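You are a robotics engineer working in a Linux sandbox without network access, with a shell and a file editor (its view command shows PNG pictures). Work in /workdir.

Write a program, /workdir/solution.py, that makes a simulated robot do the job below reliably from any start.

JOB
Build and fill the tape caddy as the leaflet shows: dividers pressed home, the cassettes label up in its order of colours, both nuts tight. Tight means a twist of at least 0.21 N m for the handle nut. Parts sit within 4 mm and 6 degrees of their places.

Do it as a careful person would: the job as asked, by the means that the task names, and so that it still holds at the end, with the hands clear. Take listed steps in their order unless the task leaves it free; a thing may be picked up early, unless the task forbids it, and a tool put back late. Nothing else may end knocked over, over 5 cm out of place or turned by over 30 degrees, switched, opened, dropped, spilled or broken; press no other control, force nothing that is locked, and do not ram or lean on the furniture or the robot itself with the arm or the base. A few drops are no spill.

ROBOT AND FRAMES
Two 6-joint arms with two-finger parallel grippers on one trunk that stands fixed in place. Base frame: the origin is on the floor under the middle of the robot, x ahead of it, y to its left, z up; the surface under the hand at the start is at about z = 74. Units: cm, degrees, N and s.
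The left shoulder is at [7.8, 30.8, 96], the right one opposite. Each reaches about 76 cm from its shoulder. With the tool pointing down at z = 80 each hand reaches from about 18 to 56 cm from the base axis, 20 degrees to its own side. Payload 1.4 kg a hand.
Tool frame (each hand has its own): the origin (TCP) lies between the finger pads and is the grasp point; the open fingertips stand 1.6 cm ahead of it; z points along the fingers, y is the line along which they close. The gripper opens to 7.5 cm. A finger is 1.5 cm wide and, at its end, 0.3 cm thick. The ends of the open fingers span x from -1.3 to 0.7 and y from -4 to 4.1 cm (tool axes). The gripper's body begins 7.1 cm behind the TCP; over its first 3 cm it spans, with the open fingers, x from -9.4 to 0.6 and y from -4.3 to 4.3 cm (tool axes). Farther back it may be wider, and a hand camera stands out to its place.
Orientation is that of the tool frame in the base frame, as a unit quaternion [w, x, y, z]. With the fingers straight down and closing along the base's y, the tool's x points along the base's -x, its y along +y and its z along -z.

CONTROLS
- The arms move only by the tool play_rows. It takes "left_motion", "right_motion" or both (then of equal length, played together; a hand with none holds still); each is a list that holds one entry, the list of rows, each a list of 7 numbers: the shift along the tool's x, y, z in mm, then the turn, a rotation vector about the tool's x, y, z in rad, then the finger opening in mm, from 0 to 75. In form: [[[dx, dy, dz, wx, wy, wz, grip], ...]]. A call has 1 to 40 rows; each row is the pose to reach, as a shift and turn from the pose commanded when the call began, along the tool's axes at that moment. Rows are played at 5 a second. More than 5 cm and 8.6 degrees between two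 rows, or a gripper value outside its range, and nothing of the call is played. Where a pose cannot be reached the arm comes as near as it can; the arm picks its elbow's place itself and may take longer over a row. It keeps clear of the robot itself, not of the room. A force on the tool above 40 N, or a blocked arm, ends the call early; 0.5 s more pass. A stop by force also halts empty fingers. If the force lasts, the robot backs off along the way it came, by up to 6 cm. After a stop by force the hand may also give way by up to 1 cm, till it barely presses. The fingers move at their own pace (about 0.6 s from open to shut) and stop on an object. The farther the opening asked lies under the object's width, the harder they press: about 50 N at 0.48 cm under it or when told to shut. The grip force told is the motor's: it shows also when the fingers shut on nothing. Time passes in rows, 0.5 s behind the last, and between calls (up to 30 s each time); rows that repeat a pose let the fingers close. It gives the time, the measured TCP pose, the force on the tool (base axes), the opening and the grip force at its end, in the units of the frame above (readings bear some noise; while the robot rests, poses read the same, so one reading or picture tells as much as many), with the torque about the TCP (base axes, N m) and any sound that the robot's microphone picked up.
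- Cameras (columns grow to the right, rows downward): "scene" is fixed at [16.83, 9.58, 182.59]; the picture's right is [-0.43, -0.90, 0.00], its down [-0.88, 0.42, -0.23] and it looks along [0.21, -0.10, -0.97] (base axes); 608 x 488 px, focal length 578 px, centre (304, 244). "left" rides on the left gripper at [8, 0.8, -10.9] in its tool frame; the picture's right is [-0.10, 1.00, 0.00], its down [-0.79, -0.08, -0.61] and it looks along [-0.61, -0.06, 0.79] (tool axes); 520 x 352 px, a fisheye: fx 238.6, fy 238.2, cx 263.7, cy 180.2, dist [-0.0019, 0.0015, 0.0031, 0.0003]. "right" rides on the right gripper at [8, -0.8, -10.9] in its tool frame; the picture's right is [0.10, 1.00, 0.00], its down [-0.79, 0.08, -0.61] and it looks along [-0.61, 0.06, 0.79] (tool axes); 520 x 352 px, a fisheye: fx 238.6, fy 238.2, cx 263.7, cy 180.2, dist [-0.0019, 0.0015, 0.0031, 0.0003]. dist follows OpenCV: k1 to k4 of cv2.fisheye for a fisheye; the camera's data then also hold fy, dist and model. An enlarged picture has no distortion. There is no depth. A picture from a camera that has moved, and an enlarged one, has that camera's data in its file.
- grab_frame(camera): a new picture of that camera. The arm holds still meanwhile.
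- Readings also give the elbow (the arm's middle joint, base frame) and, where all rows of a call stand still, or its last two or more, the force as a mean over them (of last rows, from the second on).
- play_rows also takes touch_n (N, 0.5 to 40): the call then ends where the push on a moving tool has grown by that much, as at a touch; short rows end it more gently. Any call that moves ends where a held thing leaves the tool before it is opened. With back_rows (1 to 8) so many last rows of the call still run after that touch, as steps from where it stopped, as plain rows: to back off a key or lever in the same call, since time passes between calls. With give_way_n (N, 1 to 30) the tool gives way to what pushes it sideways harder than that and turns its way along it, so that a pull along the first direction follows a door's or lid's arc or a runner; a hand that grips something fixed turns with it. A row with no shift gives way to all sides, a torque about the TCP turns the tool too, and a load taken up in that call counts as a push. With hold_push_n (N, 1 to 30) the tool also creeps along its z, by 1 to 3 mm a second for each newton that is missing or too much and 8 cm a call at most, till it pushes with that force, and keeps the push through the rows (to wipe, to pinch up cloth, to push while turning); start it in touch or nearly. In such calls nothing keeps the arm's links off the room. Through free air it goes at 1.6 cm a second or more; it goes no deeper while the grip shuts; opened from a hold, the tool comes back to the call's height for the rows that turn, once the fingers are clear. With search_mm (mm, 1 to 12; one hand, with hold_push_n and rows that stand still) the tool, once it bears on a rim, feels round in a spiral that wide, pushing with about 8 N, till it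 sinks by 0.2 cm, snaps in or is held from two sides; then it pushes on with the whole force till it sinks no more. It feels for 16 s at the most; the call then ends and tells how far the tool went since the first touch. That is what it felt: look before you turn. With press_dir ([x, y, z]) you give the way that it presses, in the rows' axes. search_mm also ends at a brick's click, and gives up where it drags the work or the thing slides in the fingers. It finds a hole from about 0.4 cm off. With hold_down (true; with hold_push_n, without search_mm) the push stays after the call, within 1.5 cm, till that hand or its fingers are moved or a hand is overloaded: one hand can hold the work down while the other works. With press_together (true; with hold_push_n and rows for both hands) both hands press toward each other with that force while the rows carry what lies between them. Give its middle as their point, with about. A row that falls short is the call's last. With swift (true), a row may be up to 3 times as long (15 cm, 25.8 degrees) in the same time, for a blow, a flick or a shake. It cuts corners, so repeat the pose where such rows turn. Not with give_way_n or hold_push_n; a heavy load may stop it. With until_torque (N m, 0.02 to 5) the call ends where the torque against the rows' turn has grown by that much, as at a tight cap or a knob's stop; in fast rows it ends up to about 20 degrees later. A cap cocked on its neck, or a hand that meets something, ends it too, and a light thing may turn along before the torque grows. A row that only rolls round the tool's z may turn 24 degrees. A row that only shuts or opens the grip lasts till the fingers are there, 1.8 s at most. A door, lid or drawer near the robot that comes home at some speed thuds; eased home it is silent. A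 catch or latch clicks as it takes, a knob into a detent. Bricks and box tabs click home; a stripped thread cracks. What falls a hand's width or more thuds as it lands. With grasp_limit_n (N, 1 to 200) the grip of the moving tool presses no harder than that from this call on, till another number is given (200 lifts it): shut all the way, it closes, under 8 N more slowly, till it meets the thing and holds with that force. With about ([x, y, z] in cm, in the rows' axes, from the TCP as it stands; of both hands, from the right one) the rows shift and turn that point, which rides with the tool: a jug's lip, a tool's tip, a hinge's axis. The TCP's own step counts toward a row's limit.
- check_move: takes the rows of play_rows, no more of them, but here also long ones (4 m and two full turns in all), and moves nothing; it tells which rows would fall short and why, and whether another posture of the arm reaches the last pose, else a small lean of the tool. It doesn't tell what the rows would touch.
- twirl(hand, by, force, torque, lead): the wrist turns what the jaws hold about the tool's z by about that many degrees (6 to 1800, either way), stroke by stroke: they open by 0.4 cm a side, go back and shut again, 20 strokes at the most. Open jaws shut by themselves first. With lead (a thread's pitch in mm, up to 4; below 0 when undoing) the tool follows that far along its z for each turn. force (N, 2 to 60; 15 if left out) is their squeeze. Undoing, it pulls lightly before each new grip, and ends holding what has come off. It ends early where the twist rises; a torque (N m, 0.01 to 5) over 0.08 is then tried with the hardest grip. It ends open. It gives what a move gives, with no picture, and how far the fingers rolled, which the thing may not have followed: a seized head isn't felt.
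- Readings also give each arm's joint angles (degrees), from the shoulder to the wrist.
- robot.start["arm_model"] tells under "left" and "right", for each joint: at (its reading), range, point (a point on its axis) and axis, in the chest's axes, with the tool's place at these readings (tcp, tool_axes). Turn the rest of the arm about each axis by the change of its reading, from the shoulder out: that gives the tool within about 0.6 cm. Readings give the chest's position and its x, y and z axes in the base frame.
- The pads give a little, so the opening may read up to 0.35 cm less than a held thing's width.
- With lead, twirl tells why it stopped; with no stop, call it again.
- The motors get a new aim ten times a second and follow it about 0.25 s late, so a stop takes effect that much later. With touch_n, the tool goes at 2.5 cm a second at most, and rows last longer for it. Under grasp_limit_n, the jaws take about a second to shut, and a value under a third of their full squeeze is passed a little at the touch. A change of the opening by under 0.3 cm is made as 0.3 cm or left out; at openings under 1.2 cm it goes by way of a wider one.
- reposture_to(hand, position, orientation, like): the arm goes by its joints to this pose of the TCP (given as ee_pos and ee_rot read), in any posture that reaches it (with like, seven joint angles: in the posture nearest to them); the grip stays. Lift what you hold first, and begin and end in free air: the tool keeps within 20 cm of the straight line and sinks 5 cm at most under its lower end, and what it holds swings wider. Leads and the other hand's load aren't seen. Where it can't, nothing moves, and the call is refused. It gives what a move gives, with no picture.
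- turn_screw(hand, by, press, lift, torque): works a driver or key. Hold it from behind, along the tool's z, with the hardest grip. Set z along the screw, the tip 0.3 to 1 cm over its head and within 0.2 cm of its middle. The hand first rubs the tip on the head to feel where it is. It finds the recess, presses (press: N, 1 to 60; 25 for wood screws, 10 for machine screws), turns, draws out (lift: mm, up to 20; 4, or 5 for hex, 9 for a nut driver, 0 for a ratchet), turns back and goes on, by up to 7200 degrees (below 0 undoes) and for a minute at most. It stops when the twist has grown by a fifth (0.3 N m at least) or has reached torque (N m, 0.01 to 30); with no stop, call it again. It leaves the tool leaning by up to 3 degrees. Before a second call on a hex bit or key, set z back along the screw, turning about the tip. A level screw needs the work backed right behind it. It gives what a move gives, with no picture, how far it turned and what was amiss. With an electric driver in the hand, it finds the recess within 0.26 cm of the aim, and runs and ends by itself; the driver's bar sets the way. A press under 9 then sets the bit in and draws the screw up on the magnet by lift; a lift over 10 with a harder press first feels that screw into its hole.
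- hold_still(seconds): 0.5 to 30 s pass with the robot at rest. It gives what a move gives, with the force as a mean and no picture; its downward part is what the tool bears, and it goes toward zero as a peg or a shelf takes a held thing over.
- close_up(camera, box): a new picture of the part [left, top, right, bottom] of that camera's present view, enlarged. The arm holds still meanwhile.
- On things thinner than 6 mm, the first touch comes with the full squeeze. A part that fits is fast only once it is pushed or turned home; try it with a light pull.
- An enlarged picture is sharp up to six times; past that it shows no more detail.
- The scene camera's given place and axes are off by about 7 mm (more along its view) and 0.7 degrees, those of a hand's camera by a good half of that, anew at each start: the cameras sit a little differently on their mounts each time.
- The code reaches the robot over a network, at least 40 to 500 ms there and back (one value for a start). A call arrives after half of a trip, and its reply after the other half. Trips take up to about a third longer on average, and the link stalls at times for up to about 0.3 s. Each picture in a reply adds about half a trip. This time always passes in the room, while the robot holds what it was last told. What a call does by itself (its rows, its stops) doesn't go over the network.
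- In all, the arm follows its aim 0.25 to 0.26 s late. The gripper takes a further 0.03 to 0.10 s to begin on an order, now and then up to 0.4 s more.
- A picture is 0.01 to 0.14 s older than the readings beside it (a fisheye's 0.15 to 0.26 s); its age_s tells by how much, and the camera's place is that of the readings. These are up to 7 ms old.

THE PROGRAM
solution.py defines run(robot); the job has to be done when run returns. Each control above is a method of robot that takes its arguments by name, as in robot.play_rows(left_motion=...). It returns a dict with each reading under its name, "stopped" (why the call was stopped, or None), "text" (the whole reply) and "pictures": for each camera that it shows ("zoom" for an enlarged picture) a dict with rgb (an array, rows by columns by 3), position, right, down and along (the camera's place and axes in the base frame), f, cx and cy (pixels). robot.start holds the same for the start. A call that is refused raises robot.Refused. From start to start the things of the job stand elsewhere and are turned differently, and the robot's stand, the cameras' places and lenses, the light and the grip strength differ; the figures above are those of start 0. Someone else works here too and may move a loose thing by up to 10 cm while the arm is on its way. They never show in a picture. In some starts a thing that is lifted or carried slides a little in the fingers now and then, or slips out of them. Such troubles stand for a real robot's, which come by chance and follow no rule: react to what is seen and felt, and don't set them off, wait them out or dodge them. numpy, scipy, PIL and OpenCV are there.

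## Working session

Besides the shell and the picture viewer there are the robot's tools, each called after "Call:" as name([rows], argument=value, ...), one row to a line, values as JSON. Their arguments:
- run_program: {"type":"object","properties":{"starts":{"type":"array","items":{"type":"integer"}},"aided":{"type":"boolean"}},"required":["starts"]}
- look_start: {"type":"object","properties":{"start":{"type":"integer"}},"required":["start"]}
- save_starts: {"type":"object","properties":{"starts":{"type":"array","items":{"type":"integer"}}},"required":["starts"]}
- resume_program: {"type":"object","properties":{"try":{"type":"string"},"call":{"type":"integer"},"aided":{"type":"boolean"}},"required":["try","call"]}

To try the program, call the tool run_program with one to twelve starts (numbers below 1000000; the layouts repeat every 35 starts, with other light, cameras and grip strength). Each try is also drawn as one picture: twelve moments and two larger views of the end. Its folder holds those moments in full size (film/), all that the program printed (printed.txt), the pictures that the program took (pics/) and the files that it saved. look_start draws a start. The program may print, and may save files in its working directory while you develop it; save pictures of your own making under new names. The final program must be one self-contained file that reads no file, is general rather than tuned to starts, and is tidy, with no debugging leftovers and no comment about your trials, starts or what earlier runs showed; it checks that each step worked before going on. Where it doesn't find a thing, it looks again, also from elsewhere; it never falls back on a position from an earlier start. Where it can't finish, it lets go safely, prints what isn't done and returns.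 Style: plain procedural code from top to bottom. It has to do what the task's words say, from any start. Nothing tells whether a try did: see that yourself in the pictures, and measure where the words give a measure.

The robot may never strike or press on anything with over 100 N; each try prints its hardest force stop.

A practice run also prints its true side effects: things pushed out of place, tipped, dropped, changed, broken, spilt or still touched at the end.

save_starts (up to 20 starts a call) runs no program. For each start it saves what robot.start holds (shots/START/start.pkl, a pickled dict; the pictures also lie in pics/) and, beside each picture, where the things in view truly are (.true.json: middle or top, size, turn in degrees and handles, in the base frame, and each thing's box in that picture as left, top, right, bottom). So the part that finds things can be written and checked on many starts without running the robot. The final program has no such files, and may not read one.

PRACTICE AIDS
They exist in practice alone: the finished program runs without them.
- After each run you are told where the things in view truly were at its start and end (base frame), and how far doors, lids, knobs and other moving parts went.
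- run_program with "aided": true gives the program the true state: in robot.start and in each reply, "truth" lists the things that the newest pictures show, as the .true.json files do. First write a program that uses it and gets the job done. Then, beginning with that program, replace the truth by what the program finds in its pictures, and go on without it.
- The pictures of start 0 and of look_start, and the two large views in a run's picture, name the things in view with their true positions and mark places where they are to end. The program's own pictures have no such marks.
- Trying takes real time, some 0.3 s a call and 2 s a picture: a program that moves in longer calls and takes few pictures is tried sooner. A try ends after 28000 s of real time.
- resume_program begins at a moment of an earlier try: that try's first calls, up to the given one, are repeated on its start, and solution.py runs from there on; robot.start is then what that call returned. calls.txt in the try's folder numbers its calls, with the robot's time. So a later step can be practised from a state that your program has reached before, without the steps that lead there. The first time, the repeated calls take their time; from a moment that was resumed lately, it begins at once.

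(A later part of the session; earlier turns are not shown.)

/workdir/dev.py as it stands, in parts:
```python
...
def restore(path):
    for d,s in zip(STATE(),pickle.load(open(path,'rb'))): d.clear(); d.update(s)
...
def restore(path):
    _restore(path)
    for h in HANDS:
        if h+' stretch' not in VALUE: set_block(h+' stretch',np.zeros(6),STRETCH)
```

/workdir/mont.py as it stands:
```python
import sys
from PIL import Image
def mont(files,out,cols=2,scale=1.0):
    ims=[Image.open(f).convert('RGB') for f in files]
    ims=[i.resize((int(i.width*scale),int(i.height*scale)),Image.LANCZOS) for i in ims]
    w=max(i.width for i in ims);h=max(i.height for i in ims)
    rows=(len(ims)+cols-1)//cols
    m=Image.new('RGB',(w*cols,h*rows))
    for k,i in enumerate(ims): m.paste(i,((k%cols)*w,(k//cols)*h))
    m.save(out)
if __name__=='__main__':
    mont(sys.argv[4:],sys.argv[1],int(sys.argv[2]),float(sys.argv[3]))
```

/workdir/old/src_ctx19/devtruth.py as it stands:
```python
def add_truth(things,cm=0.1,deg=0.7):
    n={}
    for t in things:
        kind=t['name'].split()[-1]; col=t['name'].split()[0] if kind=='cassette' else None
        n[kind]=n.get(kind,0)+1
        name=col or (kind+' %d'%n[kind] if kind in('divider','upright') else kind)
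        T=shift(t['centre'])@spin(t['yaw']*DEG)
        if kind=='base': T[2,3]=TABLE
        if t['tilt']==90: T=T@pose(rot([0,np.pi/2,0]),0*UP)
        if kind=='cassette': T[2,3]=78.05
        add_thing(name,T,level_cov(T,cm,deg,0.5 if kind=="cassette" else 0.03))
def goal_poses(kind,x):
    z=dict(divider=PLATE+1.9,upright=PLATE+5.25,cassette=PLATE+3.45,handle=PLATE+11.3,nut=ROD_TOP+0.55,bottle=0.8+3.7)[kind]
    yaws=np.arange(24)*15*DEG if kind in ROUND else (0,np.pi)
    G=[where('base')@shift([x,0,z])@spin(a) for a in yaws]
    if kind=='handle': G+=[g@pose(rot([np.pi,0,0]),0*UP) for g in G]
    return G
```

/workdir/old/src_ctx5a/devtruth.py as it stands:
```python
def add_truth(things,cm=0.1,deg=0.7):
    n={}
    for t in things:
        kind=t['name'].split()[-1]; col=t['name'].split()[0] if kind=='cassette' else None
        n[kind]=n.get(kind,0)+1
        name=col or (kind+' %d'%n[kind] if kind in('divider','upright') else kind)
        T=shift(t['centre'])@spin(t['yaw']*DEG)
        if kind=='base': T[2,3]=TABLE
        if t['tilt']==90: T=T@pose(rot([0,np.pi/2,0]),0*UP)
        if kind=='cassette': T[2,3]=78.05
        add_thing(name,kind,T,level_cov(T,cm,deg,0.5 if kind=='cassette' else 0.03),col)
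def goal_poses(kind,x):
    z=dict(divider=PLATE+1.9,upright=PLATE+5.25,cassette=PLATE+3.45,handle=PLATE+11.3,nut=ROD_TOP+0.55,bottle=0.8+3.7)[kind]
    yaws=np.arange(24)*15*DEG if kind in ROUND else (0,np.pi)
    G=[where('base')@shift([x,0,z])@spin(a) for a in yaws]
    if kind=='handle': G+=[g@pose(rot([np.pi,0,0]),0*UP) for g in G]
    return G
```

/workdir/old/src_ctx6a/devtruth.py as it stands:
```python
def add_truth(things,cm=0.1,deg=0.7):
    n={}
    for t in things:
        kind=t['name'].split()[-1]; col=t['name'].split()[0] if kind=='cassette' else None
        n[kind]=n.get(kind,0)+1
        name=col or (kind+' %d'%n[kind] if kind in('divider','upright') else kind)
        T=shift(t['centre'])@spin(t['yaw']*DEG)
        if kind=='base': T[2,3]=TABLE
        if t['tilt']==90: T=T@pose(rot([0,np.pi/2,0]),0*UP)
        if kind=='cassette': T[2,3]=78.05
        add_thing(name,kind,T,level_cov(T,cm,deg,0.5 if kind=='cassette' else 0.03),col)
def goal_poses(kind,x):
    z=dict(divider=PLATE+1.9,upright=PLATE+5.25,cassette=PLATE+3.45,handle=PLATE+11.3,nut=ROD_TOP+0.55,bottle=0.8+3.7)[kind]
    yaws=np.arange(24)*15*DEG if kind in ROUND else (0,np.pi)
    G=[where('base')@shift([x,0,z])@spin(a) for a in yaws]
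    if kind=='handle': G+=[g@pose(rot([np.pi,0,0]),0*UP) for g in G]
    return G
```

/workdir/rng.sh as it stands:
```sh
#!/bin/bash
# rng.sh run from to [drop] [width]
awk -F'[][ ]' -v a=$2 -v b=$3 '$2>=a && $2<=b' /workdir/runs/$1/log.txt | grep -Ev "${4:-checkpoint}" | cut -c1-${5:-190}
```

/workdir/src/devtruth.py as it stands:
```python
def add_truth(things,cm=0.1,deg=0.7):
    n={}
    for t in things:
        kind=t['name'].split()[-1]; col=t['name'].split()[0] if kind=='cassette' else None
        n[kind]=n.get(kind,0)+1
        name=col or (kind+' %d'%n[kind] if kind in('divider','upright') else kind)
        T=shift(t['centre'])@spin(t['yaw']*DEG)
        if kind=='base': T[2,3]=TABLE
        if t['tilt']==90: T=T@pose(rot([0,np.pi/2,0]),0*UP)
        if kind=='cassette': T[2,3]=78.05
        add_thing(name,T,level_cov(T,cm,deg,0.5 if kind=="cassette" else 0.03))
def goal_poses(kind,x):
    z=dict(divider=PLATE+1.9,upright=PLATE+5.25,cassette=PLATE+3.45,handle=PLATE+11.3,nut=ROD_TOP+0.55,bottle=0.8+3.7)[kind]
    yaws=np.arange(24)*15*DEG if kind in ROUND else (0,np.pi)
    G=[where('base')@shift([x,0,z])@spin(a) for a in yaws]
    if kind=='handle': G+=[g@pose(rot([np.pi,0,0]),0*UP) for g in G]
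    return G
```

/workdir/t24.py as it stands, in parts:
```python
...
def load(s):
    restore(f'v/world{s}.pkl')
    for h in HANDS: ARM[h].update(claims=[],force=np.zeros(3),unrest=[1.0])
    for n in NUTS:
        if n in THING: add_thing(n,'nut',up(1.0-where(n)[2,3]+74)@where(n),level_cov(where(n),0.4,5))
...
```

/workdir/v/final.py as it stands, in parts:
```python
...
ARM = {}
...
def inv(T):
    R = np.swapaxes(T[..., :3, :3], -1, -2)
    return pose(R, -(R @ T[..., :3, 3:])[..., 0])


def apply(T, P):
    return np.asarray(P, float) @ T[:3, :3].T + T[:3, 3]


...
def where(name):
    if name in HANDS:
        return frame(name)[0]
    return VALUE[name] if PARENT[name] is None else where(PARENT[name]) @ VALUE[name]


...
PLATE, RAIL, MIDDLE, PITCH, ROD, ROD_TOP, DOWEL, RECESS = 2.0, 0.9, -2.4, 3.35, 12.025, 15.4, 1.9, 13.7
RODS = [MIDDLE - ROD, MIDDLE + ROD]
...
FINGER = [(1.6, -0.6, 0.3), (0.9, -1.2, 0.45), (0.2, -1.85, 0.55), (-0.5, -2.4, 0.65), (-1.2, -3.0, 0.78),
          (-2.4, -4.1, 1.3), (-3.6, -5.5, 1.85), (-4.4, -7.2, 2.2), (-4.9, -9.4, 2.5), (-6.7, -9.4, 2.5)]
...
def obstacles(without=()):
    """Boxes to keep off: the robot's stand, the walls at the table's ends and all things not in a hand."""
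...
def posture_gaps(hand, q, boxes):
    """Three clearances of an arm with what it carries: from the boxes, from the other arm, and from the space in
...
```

```bash
cd /workdir && export OMP_NUM_THREADS=1 OPENBLAS_NUM_THREADS=1 && cat > e.py <<'E'
from dev import *
rec=pickle.load(open('runs/055_start100/rec.pkl','rb'))
for r in rec:
    if r[1]=='left' and r[0]>=180: print(r[0],r[2],r[3],r[4][:3,3],r[5][:3,3],r[5][:3,2],r[6],r[8:])
restore('runs/055_start100/state0354.pkl')
a=ARM['left']; print(a['gap'],a['grip'],a['held'],a['force'])
T=where('left'); print(T)
for x in RODS:
    print([apply(inv(T),apply(where('base'),[x,0,z])) for z in (ROD_TOP,ROD_TOP-3,ROD_TOP-6)])
print(FINGER)
print(posture_gaps('left',a['joints'],obstacles()))
E
python e.py; python mont.py v/m.jpg 3 1 $(ls runs/055_start100/pics/*.png | awk -F/ '{split($4,a,"_"); if (a[1]>=226 && a[1]<=240) print}' | head -6); ls runs/055_start100/pics | tail -3
```

```text
180 nudge close_in [32.98  19.262 75.839] [32.96 19.24 76.  ] [ 0.121 -0.641 -0.758] [0.3, 0.7, 0.7] (7.38,)
182 set_grip grip [32.98  19.262 75.839] [32.98 19.32 75.92] [ 0.119 -0.642 -0.757] [-0.28, -0.1, 0.81] (5.91,)
183 rise pick [33.007 19.325 79.448] [32.94 19.42 79.32] [ 0.115 -0.642 -0.758] [-0.2, -0.5, -1.0] (5.91,)
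185 go reach [49.905 14.099 98.309] [49.92 14.1  98.39] [ 0.055 -0.785 -0.617] [-1.3, 0.5, -0.7] (5.91,)
186 go reach [51.592 11.186 93.967] [51.52 11.18 94.11] [-0.041 -0.775 -0.631] [-0.5, -0.4, 0.4] (5.91,)
188 go reach [50.837 11.233 84.456] [50.89 11.32 84.73] [-0.04  -0.775 -0.631] [0.6, 0.5, 2.4] (0.54,)
389 go <genexpr> [50.972 11.282 93.687] [ 59.12  30.15 105.69] [ 0.435 -0.658 -0.614] [-1.5, 1.9, 1.7] (0.48,)
392 go <genexpr> [51.002 11.283 99.69 ] [ 60.27  23.33 106.39] [ 0.474 -0.646 -0.598] [1.5, 1.8, 5.9] (0.48,)
395 go <genexpr> [21.406 40.787 99.489] [21.91 40.68 99.35] [ 0.131  0.076 -0.989] [1.5, -1.4, -4.1] (0.42,)
396 go reach [36.217  8.716 85.775] [36.18  8.73 85.73] [ 0.301  0.547 -0.781] [-0.7, 1.5, -0.6] (2.82,)
404 go <genexpr> [ 29.952  41.96  101.321] [ 29.9   42.01 101.34] [ 0.259  0.137 -0.956] [1.9, 0.0, 0.8] (2.82,)
407 go reach [42.561  4.64  95.45 ] [42.55  4.72 95.53] [ 0.147 -0.141 -0.979] [-1.4, 1.3, 0.1] (2.82,)
409 go park [21.406 40.787 99.489] [21.56 40.76 99.52] [ 0.119  0.08  -0.99 ] [0.7, 0.1, 0.8] (2.82,)
413 go reach [50.072  7.051 96.757] [50.17  7.08 96.9 ] [ 0.118 -0.325 -0.938] [1.8, -0.7, 0.6] (2.82,)
415 go park [21.406 40.787 99.489] [21.4  40.72 99.46] [ 0.113  0.075 -0.991] [1.0, 0.3, 0.9] (2.82,)
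418 go <genexpr> [21.883 42.191 98.556] [21.9  42.13 98.55] [-0.028 -0.022 -0.999] [-0.7, -0.1, -0.9] (2.82,)
0.54 5.4 None [-0.4 -1.2 -1.3]
[[-0.042 -0.998 -0.041 50.155]
 [-0.645  0.058 -0.762 11.639]
 [ 0.763 -0.005 -0.647 84.456]
 [ 0.     0.     0.     1.   ]]
[array([ 2.2  ,  0.007, -5.088]), array([-0.09 ,  0.033, -3.15 ]), array([-2.379,  0.059, -1.212])]
[array([17.739,  0.12 , 13.268]), array([15.449,  0.146, 15.206]), array([13.159,  0.173, 17.144])]
[(1.6, -0.6, 0.3), (0.9, -1.2, 0.45), (0.2, -1.85, 0.55), (-0.5, -2.4, 0.65), (-1.2, -3.0, 0.78), (-2.4, -4.1, 1.3), (-3.6, -5.5, 1.85), (-4.4, -7.2, 2.2), (-4.9, -9.4, 2.5), (-6.7, -9.4, 2.5)]
[-0.441 -6.944  3.   ]
470_right.png
473_zoom.json
473_zoom.png
```

```bash
cd /workdir && ./rng.sh 055_start97 0 260 "track scene (rack|bottle|upright|divider|nut|handle)|sink|checkpoint|settled|put |holes" 170 | grep -vE "track (right|left) (rack|bottle|upright|nut|handle|green|red|blue|yellow|purple|orange|black|leaflet)" | grep -vE "guesses (divider|upright|nut|handle|bottle)|marks|track (left|right) divider" | head -150
```

```text
[3 6s 1] guesses leaflet []
[3 6s 1] guesses base []
[3 6s 2] guesses rack [(316.5, 0.6, [41.0, 26.5, 75.2], 0.03), (316.4, 0.6, [41.0, 26.5, 75.2], 0.03), (178.7, 0.33, [39.1, 26.7, 75.2], 0.03)]
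[4 6s 2] guesses rack [(320.7, 0.6, [41.1, 26.5, 75.2], 0.03)]
[8 6s 6] FLIP divider 2
[16 6s 10] guesses base []
[18 19s 10] guesses base [(311.6, 0.8, [48.3, -7.1, 74.0], 0.03), (308.4, 0.8, [49.7, -7.2, 74.0], 0.03), (289.5, 0.74, [48.2, -4.5, 74.0], 0.03)]
[19 19s 11] guesses base [(308.3, 0.8, [49.6, -7.1, 74.0], 0.03)]
[21 24s 11] calibrate left 0.851 316 0.789 [ 0.73 -0.5   1.26 -0.1  -0.97 -0.68]
[23 28s 11] calibrate left 0.837 251 2.36 [-0.26  0.48 -0.13  0.57 -0.22  0.12]
[25 34s 12] calibrate left 0.793 270 10.7 [ 0.1  -1.17  0.25 -0.26 -0.41  0.06]
[28 42s 12] calibrate left 0.817 289 7.06 [ 0.22 -0.28  0.01  0.04  0.02 -0.3 ]
[30 47s 12] calibrate left 0.815 308 4.54 [ 0.28 -0.07  0.23  0.1  -0.37 -0.01]
[30 47s 12] mount left 1 [-0.    0.13 12.64] [-0.06 -0.16 12.93]
[32 50s 12] calibrate right 0.825 302 0.986 [ 0.15 -0.04  0.03  0.02 -0.01  0.21]
[34 55s 12] calibrate right 0.813 273 1.2 [-0.15  0.48  0.25  0.58  0.44 -0.13]
[36 60s 13] calibrate right 0.797 306 2.02 [ 0.01  0.04 -0.13 -0.07 -0.21  0.02]
[38 65s 13] calibrate right 0.886 332 2.71 [-0.13 -0.16  0.05 -0.18  0.26  0.01]
[40 69s 13] calibrate right 0.798 282 1.69 [ 0.13  0.13  0.13  0.16  0.05 -0.16]
[40 69s 13] mount right 0.983 [-0.28 -0.65 13.49] [-0.22 -0.54 13.39]
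[41 69s 13] guesses leaflet [(127.6, 0.51, [82.2, -4.3, 87.2], 0.03), (100.6, 0.43, [94.1, -6.1, 87.2], 0.03), (94.7, 0.42, [92.9, 5.0, 87.2], 0.03)]
[42 69s 13] guesses leaflet [(126.0, 0.56, [89.5, -6.1, 87.2], 0.03)]
[43 69s 14] guesses leaflet [(116.3, 0.5, [90.3, -2.3, 87.2], 0.03)]
[44 69s 14] guesses leaflet [(130.6, 0.5, [81.4, -4.3, 87.2], 0.03)]
[47 79s 15] confirm leaflet True
[63 97s 22] colours leaflet ['green', 'red', 'blue', 'yellow', 'purple', 'orange', 'black'] [0.38 0.42 0.44 0.95 0.23 0.97 0.22] [4.11 3.61 2.75 2.12 3.16 2.61 2.39]
[64 97s 22] colours rack ['purple', 'red', 'black', 'yellow', 'green', 'orange', 'blue'] [0.67 0.52 1.78 0.95 0.83 0.31 0.83] [3.78 3.71 1.92 2.62 4.92 3.3  3.47]
[64 97s 22] ORDER ['green', 'red', 'blue', 'yellow', 'purple', 'orange', 'black'] missing []
[64 97s 22] SHUT IN divider 5
[64 97s 23] HOOK divider 5 [-4.76 -1.83  0.  ] ('right', [[-0.24, 0.74, 0.63, 67.99], [0.97, 0.24, 0.09, -6.57], [-0.09, 0.63, -0.77, 75.84]])
[68 111s 24] track scene base share 0.826 115 surprise 397 [ 1.75  4.19  0.01  0.05  0.   -0.36] WIDE
[69 111s 25] track scene base share 0.799 149 surprise 385 [ 1.69  4.08  0.02  0.12  0.01 -0.29] WIDE
[69 111s 25] SHIFTED base
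[70 111s 25] track scene base share 0.812 117 surprise 376 [ 1.71  4.08  0.01  0.05  0.01 -0.39] WIDE
[71 111s 26] track scene base share 0.799 149 surprise 377 [ 1.69  4.08  0.02  0.13  0.01 -0.28] WIDE
[71 111s 26] SHIFTED base
[72 111s 37] RELOCATE base scene 0 0.816 0.491 [ 4.09 -1.64  0.02]
[72 111s 37] SHUT IN divider 5
[72 111s 38] HOOK divider 5 [-1.23 -4.95  0.  ] ('right', [[0.37, -0.73, 0.57, 65.6], [-0.93, -0.29, 0.23, -3.28], [-0.0, -0.62, -0.79, 75.86]])
[75 134s 38] track scene base share 0.821 117 surprise 0.391 [ 0.01 -0.01  0.01  0.05  0.01 -0.04] 
[76 134s 39] track right base share 0.17 200 surprise 1.88 [ 0.15 -0.13  0.   -0.04 -0.03  0.25] 
[77 134s 39] track scene base share 0.84 150 surprise 0.882 [-0.02  0.    0.02  0.06 -0.    0.03] 
[86 148s 39] LOST divider 5
[87 148s 39] track scene base share 0.802 116 surprise 0.267 [-0.   -0.01  0.    0.04  0.   -0.02] 
[92 158s 43] FLIP divider 5
[92 158s 43] confirm divider 5 True
[92 158s 43] SHUT IN divider 5
[92 158s 44] COST 2.63
[92 158s 44] ASIDE PLAN divider 5 [('right', 6.0, [33.0, 6.0, 74.7])]
[94 161s 44] track scene base share 0.817 115 surprise 0.17 [-0.   -0.    0.    0.04  0.   -0.01] 
[102 169s 45] gripped divider 5 5.92 6
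[106 175s 45] track scene base share 0.8 110 surprise 0.0765 [ 0.    0.01  0.    0.01  0.01 -0.  ] 
[117 187s 47] track scene base share 0.852 108 surprise 0.0633 [0.   0.   0.   0.01 0.   0.  ] 
[117 187s 49] COST 5.17
[117 187s 49] PLAN divider 5 0 [('left', 3.8, [34.5, 9.0, 77.0]), ('right', 1.4, [52.9, 4.3, 77.9])]
[120 200s 49] track scene base share 0.876 89 surprise 0.226 [ 0.    0.    0.   -0.01 -0.03 -0.05] 
[120 200s 49] LOST divider 6
[120 200s 49] SETBACK pick
[121 200s 50] track scene base share 0.843 89 surprise 0.313 [-0.   -0.01 -0.   -0.01 -0.05 -0.03] 
[126 213s 53] confirm divider 6 True
[126 213s 54] COST 5.31
[126 213s 54] PLAN divider 5 0 [('left', 3.8, [34.5, 9.0, 77.0]), ('right', 1.4, [52.8, 4.3, 77.9])]
[127 213s 55] track scene base share 0.854 89 surprise 0.137 [-0.   -0.   -0.   -0.   -0.03 -0.03] 
[127 213s 55] LOST divider 6
[127 213s 55] SETBACK pick
[128 213s 55] track scene base share 0.865 89 surprise 0.0939 [ 0.   -0.   -0.    0.   -0.02 -0.02] 
[134 228s 60] confirm divider 6 True
[134 228s 60] COST 5.43
[134 228s 60] PLAN divider 5 0 [('left', 3.8, [34.5, 9.0, 77.0]), ('right', 1.4, [52.8, 4.3, 77.9])]
[135 228s 61] track scene base share 0.854 89 surprise 0.0748 [ 0.   -0.   -0.    0.01 -0.02 -0.02] 
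[135 228s 61] LOST divider 6
[135 228s 61] SETBACK pick
[136 228s 61] track scene base share 0.854 89 surprise 0.0363 [ 0.   -0.    0.    0.   -0.02 -0.02] 
[141 240s 65] confirm divider 6 True
[141 240s 66] COST 5.66
[141 240s 66] PLAN divider 5 0 [('left', 3.8, [34.5, -1.5, 77.0]), ('right', 1.4, [52.8, 4.3, 77.9])]
[142 240s 67] track scene base share 0.876 89 surprise 0.034 [ 0.   -0.   -0.    0.   -0.02 -0.02] 
[142 240s 67] LOST divider 6
[142 240s 67] SETBACK pick
[143 240s 67] track scene base share 0.865 89 surprise 0.0179 [ 0.   -0.    0.    0.   -0.01 -0.01] 
[148 253s 70] confirm divider 6 True
[148 253s 72] COST 5.34
[148 253s 72] PLAN divider 5 0 [('right', 3.8, [43.5, -45.0, 77.0]), ('right', 1.4, [52.8, 4.3, 77.9])]
[151 263s 72] track scene base share 0.863 117 surprise 0.177 [ 0.   -0.    0.    0.02 -0.    0.06] 
[152 263s 73] track right base share 0.963 160 surprise 1.11e+03 [-1.79 -4.01  0.01 -0.08  0.02  0.35] WIDE
[153 263s 73] track scene base share 0.847 150 surprise 1.1 [-0.01  0.01  0.01  0.02  0.03  0.1 ] 
[154 263s 73] LOST divider 5
[154 263s 73] SETBACK pick
[155 263s 73] track scene base share 0.872 117 surprise 0.0749 [ 0.   -0.    0.    0.02 -0.    0.02] 
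[160 276s 78] confirm divider 5 True
[164 284s 80] COST 6.71
[164 284s 80] PLAN divider 5 0 [('left', 3.8, [33.0, -19.5, 77.0]), ('right', 1.4, [52.8, 4.3, 77.9])]
[166 292s 80] track scene base share 0.821 67 surprise 0.188 [-0.    0.   -0.   -0.01 -0.03 -0.05] 
[166 292s 80] LOST divider 6
[166 292s 80] SETBACK pick
[167 292s 81] track scene base share 0.821 67 surprise 0.0896 [ 0.    0.   -0.   -0.01 -0.02 -0.03] 
[172 305s 84] confirm divider 6 True
[172 305s 85] COST 7.01
[172 305s 85] PLAN divider 5 0 [('left', 3.8, [33.0, -19.5, 77.0]), ('right', 1.4, [52.8, 4.3, 77.9])]
[173 305s 85] track scene base share 0.818 66 surprise 0.0423 [ 0.    0.   -0.   -0.   -0.    0.03] 
[173 305s 85] LOST divider 6
[173 305s 85] SETBACK pick
[174 305s 86] track scene base share 0.818 66 surprise 0.0228 [ 0.    0.    0.   -0.   -0.    0.02] 
[179 317s 89] confirm divider 6 True
[179 317s 90] COST 7.02
[179 317s 90] PLAN divider 5 0 [('left', 3.8, [33.0, -19.5, 77.0]), ('right', 1.4, [52.8, 4.3, 77.9])]
[181 320s 91] track scene base share 0.857 70 surprise 0.0892 [-0.    0.    0.   -0.01 -0.02 -0.04] 
[181 320s 91] LOST divider 6
[181 320s 91] SETBACK pick
[182 320s 91] track scene base share 0.857 70 surprise 0.0427 [ 0.   -0.   -0.   -0.01 -0.01 -0.03] 
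[187 331s 95] confirm divider 6 True
[187 331s 98] COST 8.42
[187 331s 98] PLAN divider 5 0 [('right', 6.0, [45.0, -30.0, 74.7]), ('right', 3.8, [43.5, -45.0, 77.0]), ('right', 1.4, [52.8, 4.3, 77.9])]
[190 344s 99] track scene base share 0.845 97 surprise 0.207 [ 0.01  0.01 -0.   -0.03  0.01  0.02] 
[191 344s 100] track right base share 0.952 167 surprise 1.28e+03 [-1.78 -3.92 -0.02 -0.12  0.12  0.26] WIDE
[192 344s 100] track scene base share 0.832 131 surprise 0.559 [-0.01 -0.    0.01  0.01  0.03  0.09] 
[192 344s 100] SETBACK pick
[193 344s 101] track scene base share 0.827 98 surprise 0.0846 [ 0.01  0.   -0.   -0.02  0.   -0.01] 
[193 344s 103] COST 8
[193 344s 103] PLAN divider 5 0 [('left', 3.8, [34.5, 40.5, 74.7]), ('left', 3.8, [57.0, 46.5, 77.0]), ('left', 1.4, [52.8, 4.3, 77.9])]
[196 357s 103] track scene base share 0.705 44 surprise 0.24 [ 0.   -0.    0.   -0.   -0.01  0.07] 
[196 357s 104] LOST divider 6
[196 357s 104] SETBACK pick
[196 357s 104] FAILED divider 5
[196 357s 104] LOST divider 5
[197 357s 104] track scene base share 0.705 44 surprise 0.139 [ 0.    0.    0.    0.   -0.01  0.06] 
[202 367s 107] confirm divider 5 True
[207 378s 110] confirm divider 6 True
[210 382s 111] FLIP divider 1
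[210 382s 112] COST 4.61
[210 382s 112] PLAN divider 1 0 [('right', 3.8, [42.0, -45.0, 77.0]), ('right', 1.4, [52.8, -2.4, 77.9])]
[212 387s 112] track scene base share 0.843 248 surprise 0.116 [-0.01 -0.01  0.01  0.01 -0.02 -0.04] 
[213 387s 113] track right base share 0.884 147 surprise 747 [-1.72 -4.04  0.01 -0.31  0.18  0.4 ] WIDE
[214 387s 113] track scene base share 0.907 312 surprise 0.863 [-0.03 -0.02  0.02  0.01  0.04 -0.01] 
[214 387s 113] LOST divider 1
[214 387s 113] SETBACK pick
[215 387s 113] track scene base share 0.839 248 surprise 0.0501 [-0.   -0.    0.    0.   -0.01 -0.01] 
[215 387s 113] LOST upright 2
[220 398s 116] confirm divider 1 True
[225 408s 120] confirm upright 2 False
[230 423s 123] confirm upright 2 True
[232 426s 123] FLIP divider 1
[232 426s 126] COST 7.68
[232 426s 126] PLAN divider 1 0 [('right', 6.0, [40.5, -45.0, 75.9]), ('right', 1.4, [33.0, -15.0, 77.0]), ('right', 1.4, [52.8, -2.4, 77.9])]
[234 431s 126] track scene base share 0.841 251 surprise 0.0534 [-0.   -0.    0.    0.   -0.01  0.02] 
[234 431s 127] LOST upright 2
[234 431s 127] SETBACK pick
[235 431s 127] track scene base share 0.841 251 surprise 0.0446 [-0.   -0.    0.    0.   -0.01 -0.02] 
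[242 445s 133] confirm upright 2 False
[248 462s 136] confirm upright 2 True
```

View /workdir/runs/055_start97/film.png

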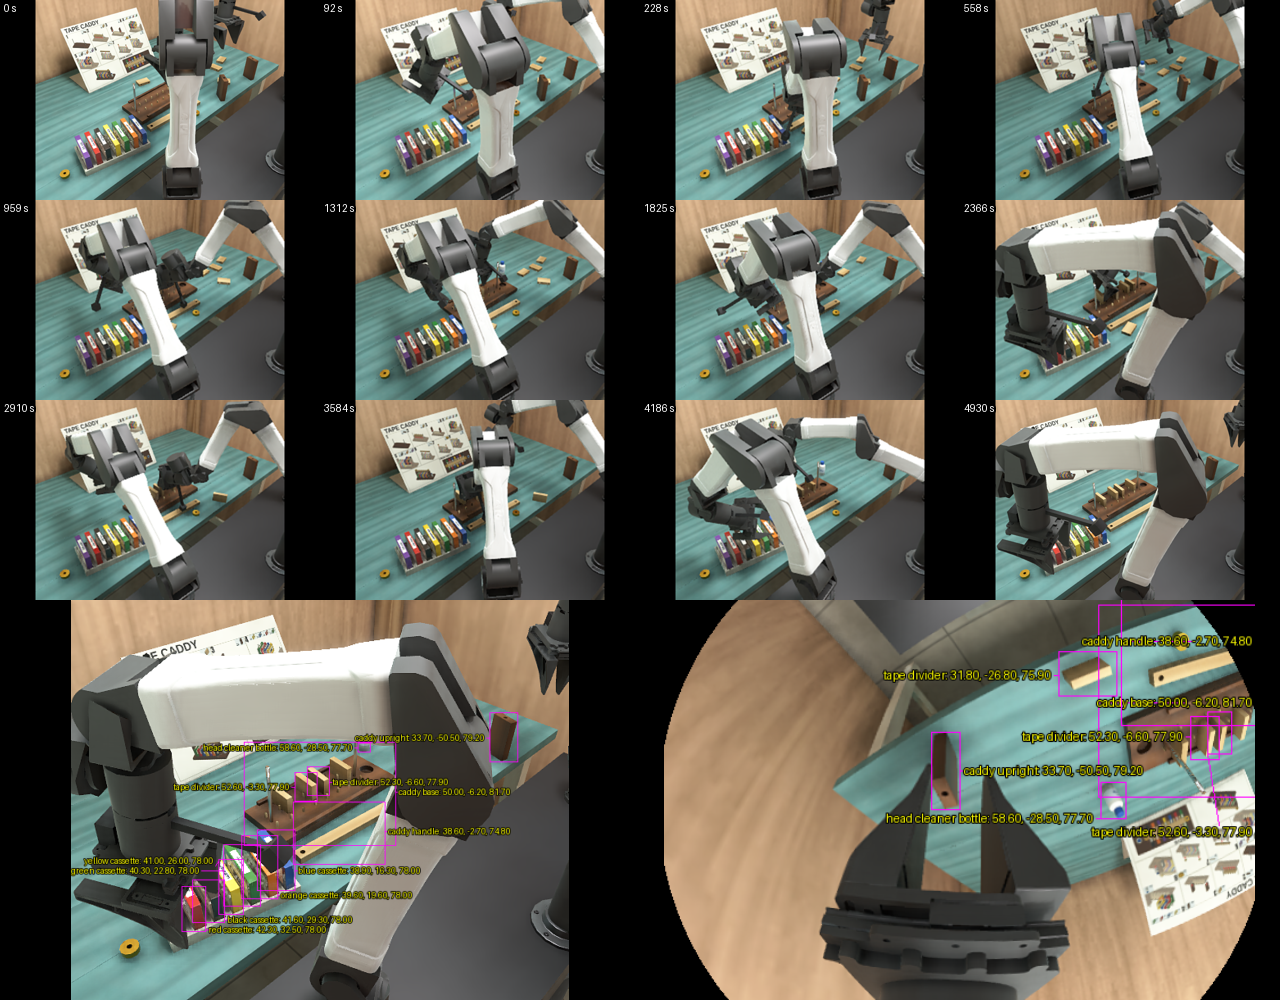

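```bash
cd /workdir && ./rng.sh 055_start97 0 77 "checkpoint" 190
```

```text
[3 6s 1] guesses leaflet []
[3 6s 1] guesses base []
[3 6s 2] guesses rack [(316.5, 0.6, [41.0, 26.5, 75.2], 0.03), (316.4, 0.6, [41.0, 26.5, 75.2], 0.03), (178.7, 0.33, [39.1, 26.7, 75.2], 0.03)]
[4 6s 2] guesses rack [(320.7, 0.6, [41.1, 26.5, 75.2], 0.03)]
[4 6s 3] marks rack [0.93 0.93 0.93 0.83 0.88]
[4 6s 3] guesses handle []
[4 6s 3] guesses bottle []
[4 6s 3] guesses upright [(50.4, 0.73, [34.7, -52.2, 79.2], 0.03), (39.4, 0.76, [33.6, -26.6, 79.2], 0.03), (39.3, 0.76, [33.7, -26.7, 79.2], 0.03), (25.4, 0.61, [88.7, 13.9, 76.8], 0.03)]
[5 6s 4] guesses upright [(61.5, 0.89, [33.9, -50.0, 79.2], 0.03), (34.3, 0.78, [36.6, -56.3, 76.8], 0.03), (23.1, 0.61, [39.1, -59.9, 75.0], 0.03)]
[5 6s 4] marks upright 1 [0.99 0.25]
[5 6s 4] guesses upright [(39.6, 0.77, [33.8, -26.9, 79.2], 0.03), (25.4, 0.71, [36.5, -31.5, 76.8], 0.03), (25.4, 0.61, [88.7, 13.9, 76.8], 0.03), (25.1, 0.6, [87.7, 13.9, 76.8], 0.03)]
[6 6s 4] guesses upright [(39.2, 0.71, [33.8, -26.9, 79.2], 0.03), (23.2, 0.61, [36.6, -31.4, 76.8], 0.03)]
[6 6s 4] marks upright 2 [0.99 0.23]
[6 6s 4] holes upright 2 1 0.524 [1.03 1.04] False True None
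[6 6s 5] guesses divider [(19.7, 0.79, [46.4, -21.0, 77.0], 0.03), (19.2, 0.79, [46.8, -22.0, 77.0], 0.03), (18.8, 0.95, [50.7, -27.9, 74.7], 0.03), (17.8, 0.89, [50.7, -45.6, 74.7], 0.03)]
[7 6s 5] guesses divider [(20.3, 0.81, [46.0, -20.0, 77.0], 0.03), (19.6, 0.98, [50.6, -27.9, 74.7], 0.03), (18.6, 0.88, [49.2, -24.8, 75.9], 0.03)]
[7 6s 5] marks divider 1 [0.28 0.94]
[7 6s 6] guesses divider [(17.8, 0.89, [50.7, -45.6, 74.7], 0.03), (15.9, 0.8, [63.8, -41.3, 74.7], 0.03), (14.6, 0.86, [53.6, -54.8, 74.7], 0.03), (12.6, 0.58, [38.8, -12.7, 74.7], 0.03)]
[8 6s 6] guesses divider [(19.1, 0.96, [50.7, -45.4, 74.7], 0.03), (12.5, 0.48, [48.5, -45.3, 77.0], 0.03), (11.0, 0.44, [49.1, -43.0, 75.9], 0.03)]
[8 6s 6] marks divider 2 [1.   0.13]
[8 6s 6] holes divider 2 1 0.761 [0.38 0.34] True False None
[8 6s 6] FLIP divider 2
[8 6s 6] guesses divider [(15.9, 0.81, [63.9, -41.3, 74.7], 0.03), (14.4, 0.82, [53.6, -54.9, 74.7], 0.03), (12.6, 0.58, [38.8, -12.7, 74.7], 0.03), (12.6, 0.58, [38.8, -12.7, 74.7], 0.03)]
[9 6s 7] guesses divider [(19.4, 0.98, [63.7, -41.3, 74.7], 0.03), (13.2, 0.52, [62.1, -38.5, 75.9], 0.03)]
[9 6s 7] marks divider 3 [1.   0.28]
[9 6s 7] holes divider 3 -1 0.766 [0.29 0.31] True False None
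[9 6s 7] guesses divider [(14.4, 0.82, [53.6, -54.9, 74.7], 0.03), (14.4, 0.83, [53.6, -54.9, 74.7], 0.03), (12.6, 0.58, [38.8, -12.7, 74.7], 0.03), (12.1, 0.57, [37.2, -11.0, 75.9], 0.03)]
[10 6s 7] guesses divider [(16.7, 0.95, [53.5, -54.5, 74.7], 0.03), (9.9, 0.49, [52.3, -53.0, 75.9], 0.03)]
[10 6s 7] marks divider 4 [1.   0.11]
[10 6s 8] guesses divider [(12.6, 0.58, [38.8, -12.7, 74.7], 0.03), (12.6, 0.58, [38.8, -12.7, 74.7], 0.03), (12.6, 0.58, [38.8, -12.7, 74.7], 0.03), (12.1, 0.57, [37.2, -11.0, 75.9], 0.03)]
[11 6s 8] guesses divider [(14.6, 0.67, [38.7, -13.1, 74.7], 0.03), (14.3, 0.66, [37.1, -10.9, 75.9], 0.03)]
[11 6s 8] marks divider 5 [0.37 0.27]
[12 6s 8] guesses divider [(14.6, 0.67, [38.7, -13.1, 74.7], 0.03), (14.3, 0.66, [37.1, -10.8, 75.9], 0.03), (7.0, 0.3, [35.9, -9.8, 77.0], 0.03)]
[12 6s 8] marks divider 5 [0.37 0.23]
[12 6s 9] guesses nut [(5.8, 0.73, [83.4, 10.3, 75.4], 0.03), (5.7, 0.73, [83.8, 10.1, 75.4], 0.03), (5.7, 0.73, [87.1, 9.7, 75.4], 0.03), (5.7, 0.73, [80.4, 11.2, 75.4], 0.03)]
[13 6s 9] guesses nut [(6.5, 0.82, [87.2, 9.1, 75.4], 0.03), (5.7, 0.89, [80.6, 11.0, 74.8], 0.03)]
[13 6s 9] marks nut 1 [0.11 0.02]
[14 6s 9] guesses nut [(6.6, 0.84, [87.1, 9.1, 75.4], 0.03), (5.9, 0.91, [81.8, 10.5, 74.8], 0.03)]
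[14 6s 9] marks nut 1 [0.12 0.02]
[15 6s 9] guesses nut [(6.3, 0.81, [84.8, 9.9, 75.4], 0.03), (5.6, 0.87, [80.6, 10.9, 74.8], 0.03)]
[15 6s 10] marks nut 1 [0.06 0.02]
[16 6s 10] guesses base []
[18 19s 10] guesses base [(311.6, 0.8, [48.3, -7.1, 74.0], 0.03), (308.4, 0.8, [49.7, -7.2, 74.0], 0.03), (289.5, 0.74, [48.2, -4.5, 74.0], 0.03)]
[19 19s 11] guesses base [(308.3, 0.8, [49.6, -7.1, 74.0], 0.03)]
[19 19s 11] marks base [0.95 0.58]
[21 24s 11] calibrate left 0.851 316 0.789 [ 0.73 -0.5   1.26 -0.1  -0.97 -0.68]
[23 28s 11] calibrate left 0.837 251 2.36 [-0.26  0.48 -0.13  0.57 -0.22  0.12]
[25 34s 12] calibrate left 0.793 270 10.7 [ 0.1  -1.17  0.25 -0.26 -0.41  0.06]
[28 42s 12] calibrate left 0.817 289 7.06 [ 0.22 -0.28  0.01  0.04  0.02 -0.3 ]
[30 47s 12] calibrate left 0.815 308 4.54 [ 0.28 -0.07  0.23  0.1  -0.37 -0.01]
[30 47s 12] mount left 1 [-0.    0.13 12.64] [-0.06 -0.16 12.93]
[32 50s 12] calibrate right 0.825 302 0.986 [ 0.15 -0.04  0.03  0.02 -0.01  0.21]
[34 55s 12] calibrate right 0.813 273 1.2 [-0.15  0.48  0.25  0.58  0.44 -0.13]
[36 60s 13] calibrate right 0.797 306 2.02 [ 0.01  0.04 -0.13 -0.07 -0.21  0.02]
[38 65s 13] calibrate right 0.886 332 2.71 [-0.13 -0.16  0.05 -0.18  0.26  0.01]
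[40 69s 13] calibrate right 0.798 282 1.69 [ 0.13  0.13  0.13  0.16  0.05 -0.16]
[40 69s 13] mount right 0.983 [-0.28 -0.65 13.49] [-0.22 -0.54 13.39]
[41 69s 13] guesses leaflet [(127.6, 0.51, [82.2, -4.3, 87.2], 0.03), (100.6, 0.43, [94.1, -6.1, 87.2], 0.03), (94.7, 0.42, [92.9, 5.0, 87.2], 0.03)]
[42 69s 13] guesses leaflet [(126.0, 0.56, [89.5, -6.1, 87.2], 0.03)]
[42 69s 14] marks leaflet [0.48]
[43 69s 14] guesses leaflet [(116.3, 0.5, [90.3, -2.3, 87.2], 0.03)]
[43 69s 14] marks leaflet [0.06]
[44 69s 14] guesses leaflet [(130.6, 0.5, [81.4, -4.3, 87.2], 0.03)]
[44 69s 14] marks leaflet [0.74]
[47 79s 15] track right leaflet share 0.991 115 surprise 22.1 [ 3.43 -0.48  2.47 -0.68 -1.41  2.81] 
[47 79s 15] confirm leaflet True
[48 79s 15] guesses handle []
[48 79s 15] guesses bottle []
[48 79s 15] guesses divider []
[48 79s 16] guesses nut [(5.4, 0.73, [44.8, 43.0, 74.8], 0.03), (5.4, 0.76, [44.7, 42.9, 75.4], 0.03), (5.4, 0.73, [44.8, 43.0, 74.8], 0.03), (5.4, 0.73, [44.7, 43.0, 74.8], 0.03)]
[49 79s 16] guesses nut [(5.5, 0.77, [44.2, 43.1, 75.4], 0.03), (5.4, 0.73, [44.9, 43.0, 74.8], 0.03)]
[49 79s 16] marks nut 1 [0.32 0.92]
[49 79s 16] guesses nut []
[51 84s 17] guesses handle [(48.3, 0.64, [37.1, -2.3, 74.8], 0.03), (44.5, 0.59, [37.1, -3.5, 74.8], 0.03), (43.5, 0.6, [37.4, -2.1, 75.3], 0.03), (39.5, 0.54, [37.6, -3.3, 75.3], 0.03)]
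[52 84s 17] guesses handle [(52.5, 0.7, [37.2, -2.3, 74.8], 0.03), (35.7, 0.46, [37.0, -10.8, 75.3], 0.03)]
[52 84s 17] marks handle [0.97 0.28]
[52 84s 17] guesses bottle []
[52 84s 18] guesses divider [(22.7, 0.94, [65.0, -7.5, 74.7], 0.03), (22.7, 0.94, [65.0, -7.5, 74.7], 0.03), (14.9, 0.75, [63.9, -8.9, 77.0], 0.03), (14.8, 0.75, [63.9, -8.9, 77.0], 0.03)]
[53 84s 18] guesses divider [(23.4, 0.97, [65.1, -7.6, 74.7], 0.03), (15.1, 0.78, [63.8, -8.8, 77.0], 0.03), (14.4, 0.74, [64.5, -8.2, 75.9], 0.03)]
[53 84s 18] marks divider 5 [0.95 0.12]
[53 84s 18] guesses divider []
[53 84s 19] guesses nut [(4.7, 0.65, [32.5, -8.6, 75.4], 0.03), (4.6, 0.65, [32.4, -8.8, 75.4], 0.03), (4.4, 0.61, [31.6, -8.3, 74.8], 0.03), (4.4, 0.61, [31.7, -8.4, 74.8], 0.03)]
[54 84s 19] guesses nut [(5.0, 0.65, [32.6, -8.7, 75.4], 0.03), (4.8, 0.66, [31.9, -8.4, 74.8], 0.03)]
[54 84s 19] marks nut 2 [0.48 0.93]
[56 89s 20] guesses bottle []
[56 89s 20] guesses divider []
[58 92s 20] guesses bottle [(11.7, 0.83, [58.1, -27.4, 77.7], 0.03)]
[59 92s 20] guesses bottle [(12.6, 0.9, [58.0, -27.5, 77.7], 0.03)]
[59 92s 20] marks bottle [0.71]
[59 92s 21] guesses divider [(21.2, 0.92, [38.8, -37.3, 74.7], 0.03), (21.1, 0.92, [38.8, -37.3, 74.7], 0.03), (21.1, 0.92, [38.8, -37.3, 74.7], 0.03), (16.4, 0.67, [49.2, -27.2, 74.7], 0.03
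[60 92s 21] guesses divider [(23.1, 0.99, [38.8, -37.1, 74.7], 0.03), (16.0, 0.83, [40.5, -36.4, 77.0], 0.03), (13.0, 0.73, [39.6, -36.8, 75.9], 0.03)]
[60 92s 21] marks divider 6 [0.98 0.15]
[63 97s 22] track left leaflet share 0.857 126 surprise 2.97 [ 0.21 -0.18  0.51  0.08 -0.21 -0.16] 
[63 97s 22] colours leaflet ['green', 'red', 'blue', 'yellow', 'purple', 'orange', 'black'] [0.38 0.42 0.44 0.95 0.23 0.97 0.22] [4.11 3.61 2.75 2.12 3.16 2.61 2.39]
[64 97s 22] track scene rack share 0.926 802 surprise 5.39 [-0.02 -0.01  0.03 -0.05 -0.14 -0.03] 
[64 97s 22] colours rack ['purple', 'red', 'black', 'yellow', 'green', 'orange', 'blue'] [0.67 0.52 1.78 0.95 0.83 0.31 0.83] [3.78 3.71 1.92 2.62 4.92 3.3  3.47]
[64 97s 22] ORDER ['green', 'red', 'blue', 'yellow', 'purple', 'orange', 'black'] missing []
[64 97s 22] SHUT IN divider 5
[64 97s 23] HOOK divider 5 [-4.76 -1.83  0.  ] ('right', [[-0.24, 0.74, 0.63, 67.99], [0.97, 0.24, 0.09, -6.57], [-0.09, 0.63, -0.77, 75.84]])
[68 111s 24] track scene rack share 1 16 surprise 1.79 [ 0.    0.04 -0.01 -0.03 -0.01  0.01] 
[68 111s 24] track scene base share 0.826 115 surprise 397 [ 1.75  4.19  0.01  0.05  0.   -0.36] WIDE
[68 111s 24] track scene handle share 1 16 surprise 446 [-0.04 -4.57 -0.   -0.   -0.   -0.08] WIDE
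[69 111s 25] track scene base share 0.799 149 surprise 385 [ 1.69  4.08  0.02  0.12  0.01 -0.29] WIDE
[69 111s 25] SHIFTED base
[70 111s 25] track scene rack share 1 16 surprise 1.16 [ 0.    0.03 -0.   -0.02 -0.01  0.01] 
[70 111s 25] track scene base share 0.812 117 surprise 376 [ 1.71  4.08  0.01  0.05  0.01 -0.39] WIDE
[70 111s 25] track scene handle share 1 17 surprise 0.00785 [-0.   -0.   -0.   -0.01 -0.   -0.02] 
[71 111s 26] track scene base share 0.799 149 surprise 377 [ 1.69  4.08  0.02  0.13  0.01 -0.28] WIDE
[71 111s 26] SHIFTED base
[72 111s 37] RELOCATE base scene 0 0.816 0.491 [ 4.09 -1.64  0.02]
[72 111s 37] SHUT IN divider 5
[72 111s 38] HOOK divider 5 [-1.23 -4.95  0.  ] ('right', [[0.37, -0.73, 0.57, 65.6], [-0.93, -0.29, 0.23, -3.28], [-0.0, -0.62, -0.79, 75.86]])
[75 134s 38] track scene rack share 1 16 surprise 0.28 [ 0.    0.02 -0.   -0.01 -0.01  0.02] 
[75 134s 38] track scene base share 0.821 117 surprise 0.391 [ 0.01 -0.01  0.01  0.05  0.01 -0.04] 
[75 134s 38] track scene handle share 1 26 surprise 0.0171 [-0.    0.   -0.   -0.01 -0.   -0.02] 
[76 134s 38] track right divider 5 share 1 18 surprise 1.85 [ 0.08 -0.19 -0.17 -0.09  0.13 -0.08] 
[76 134s 39] track right base share 0.17 200 surprise 1.88 [ 0.15 -0.13  0.   -0.04 -0.03  0.25] 
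[77 134s 39] track scene base share 0.84 150 surprise 0.882 [-0.02  0.    0.02  0.06 -0.    0.03] 
```

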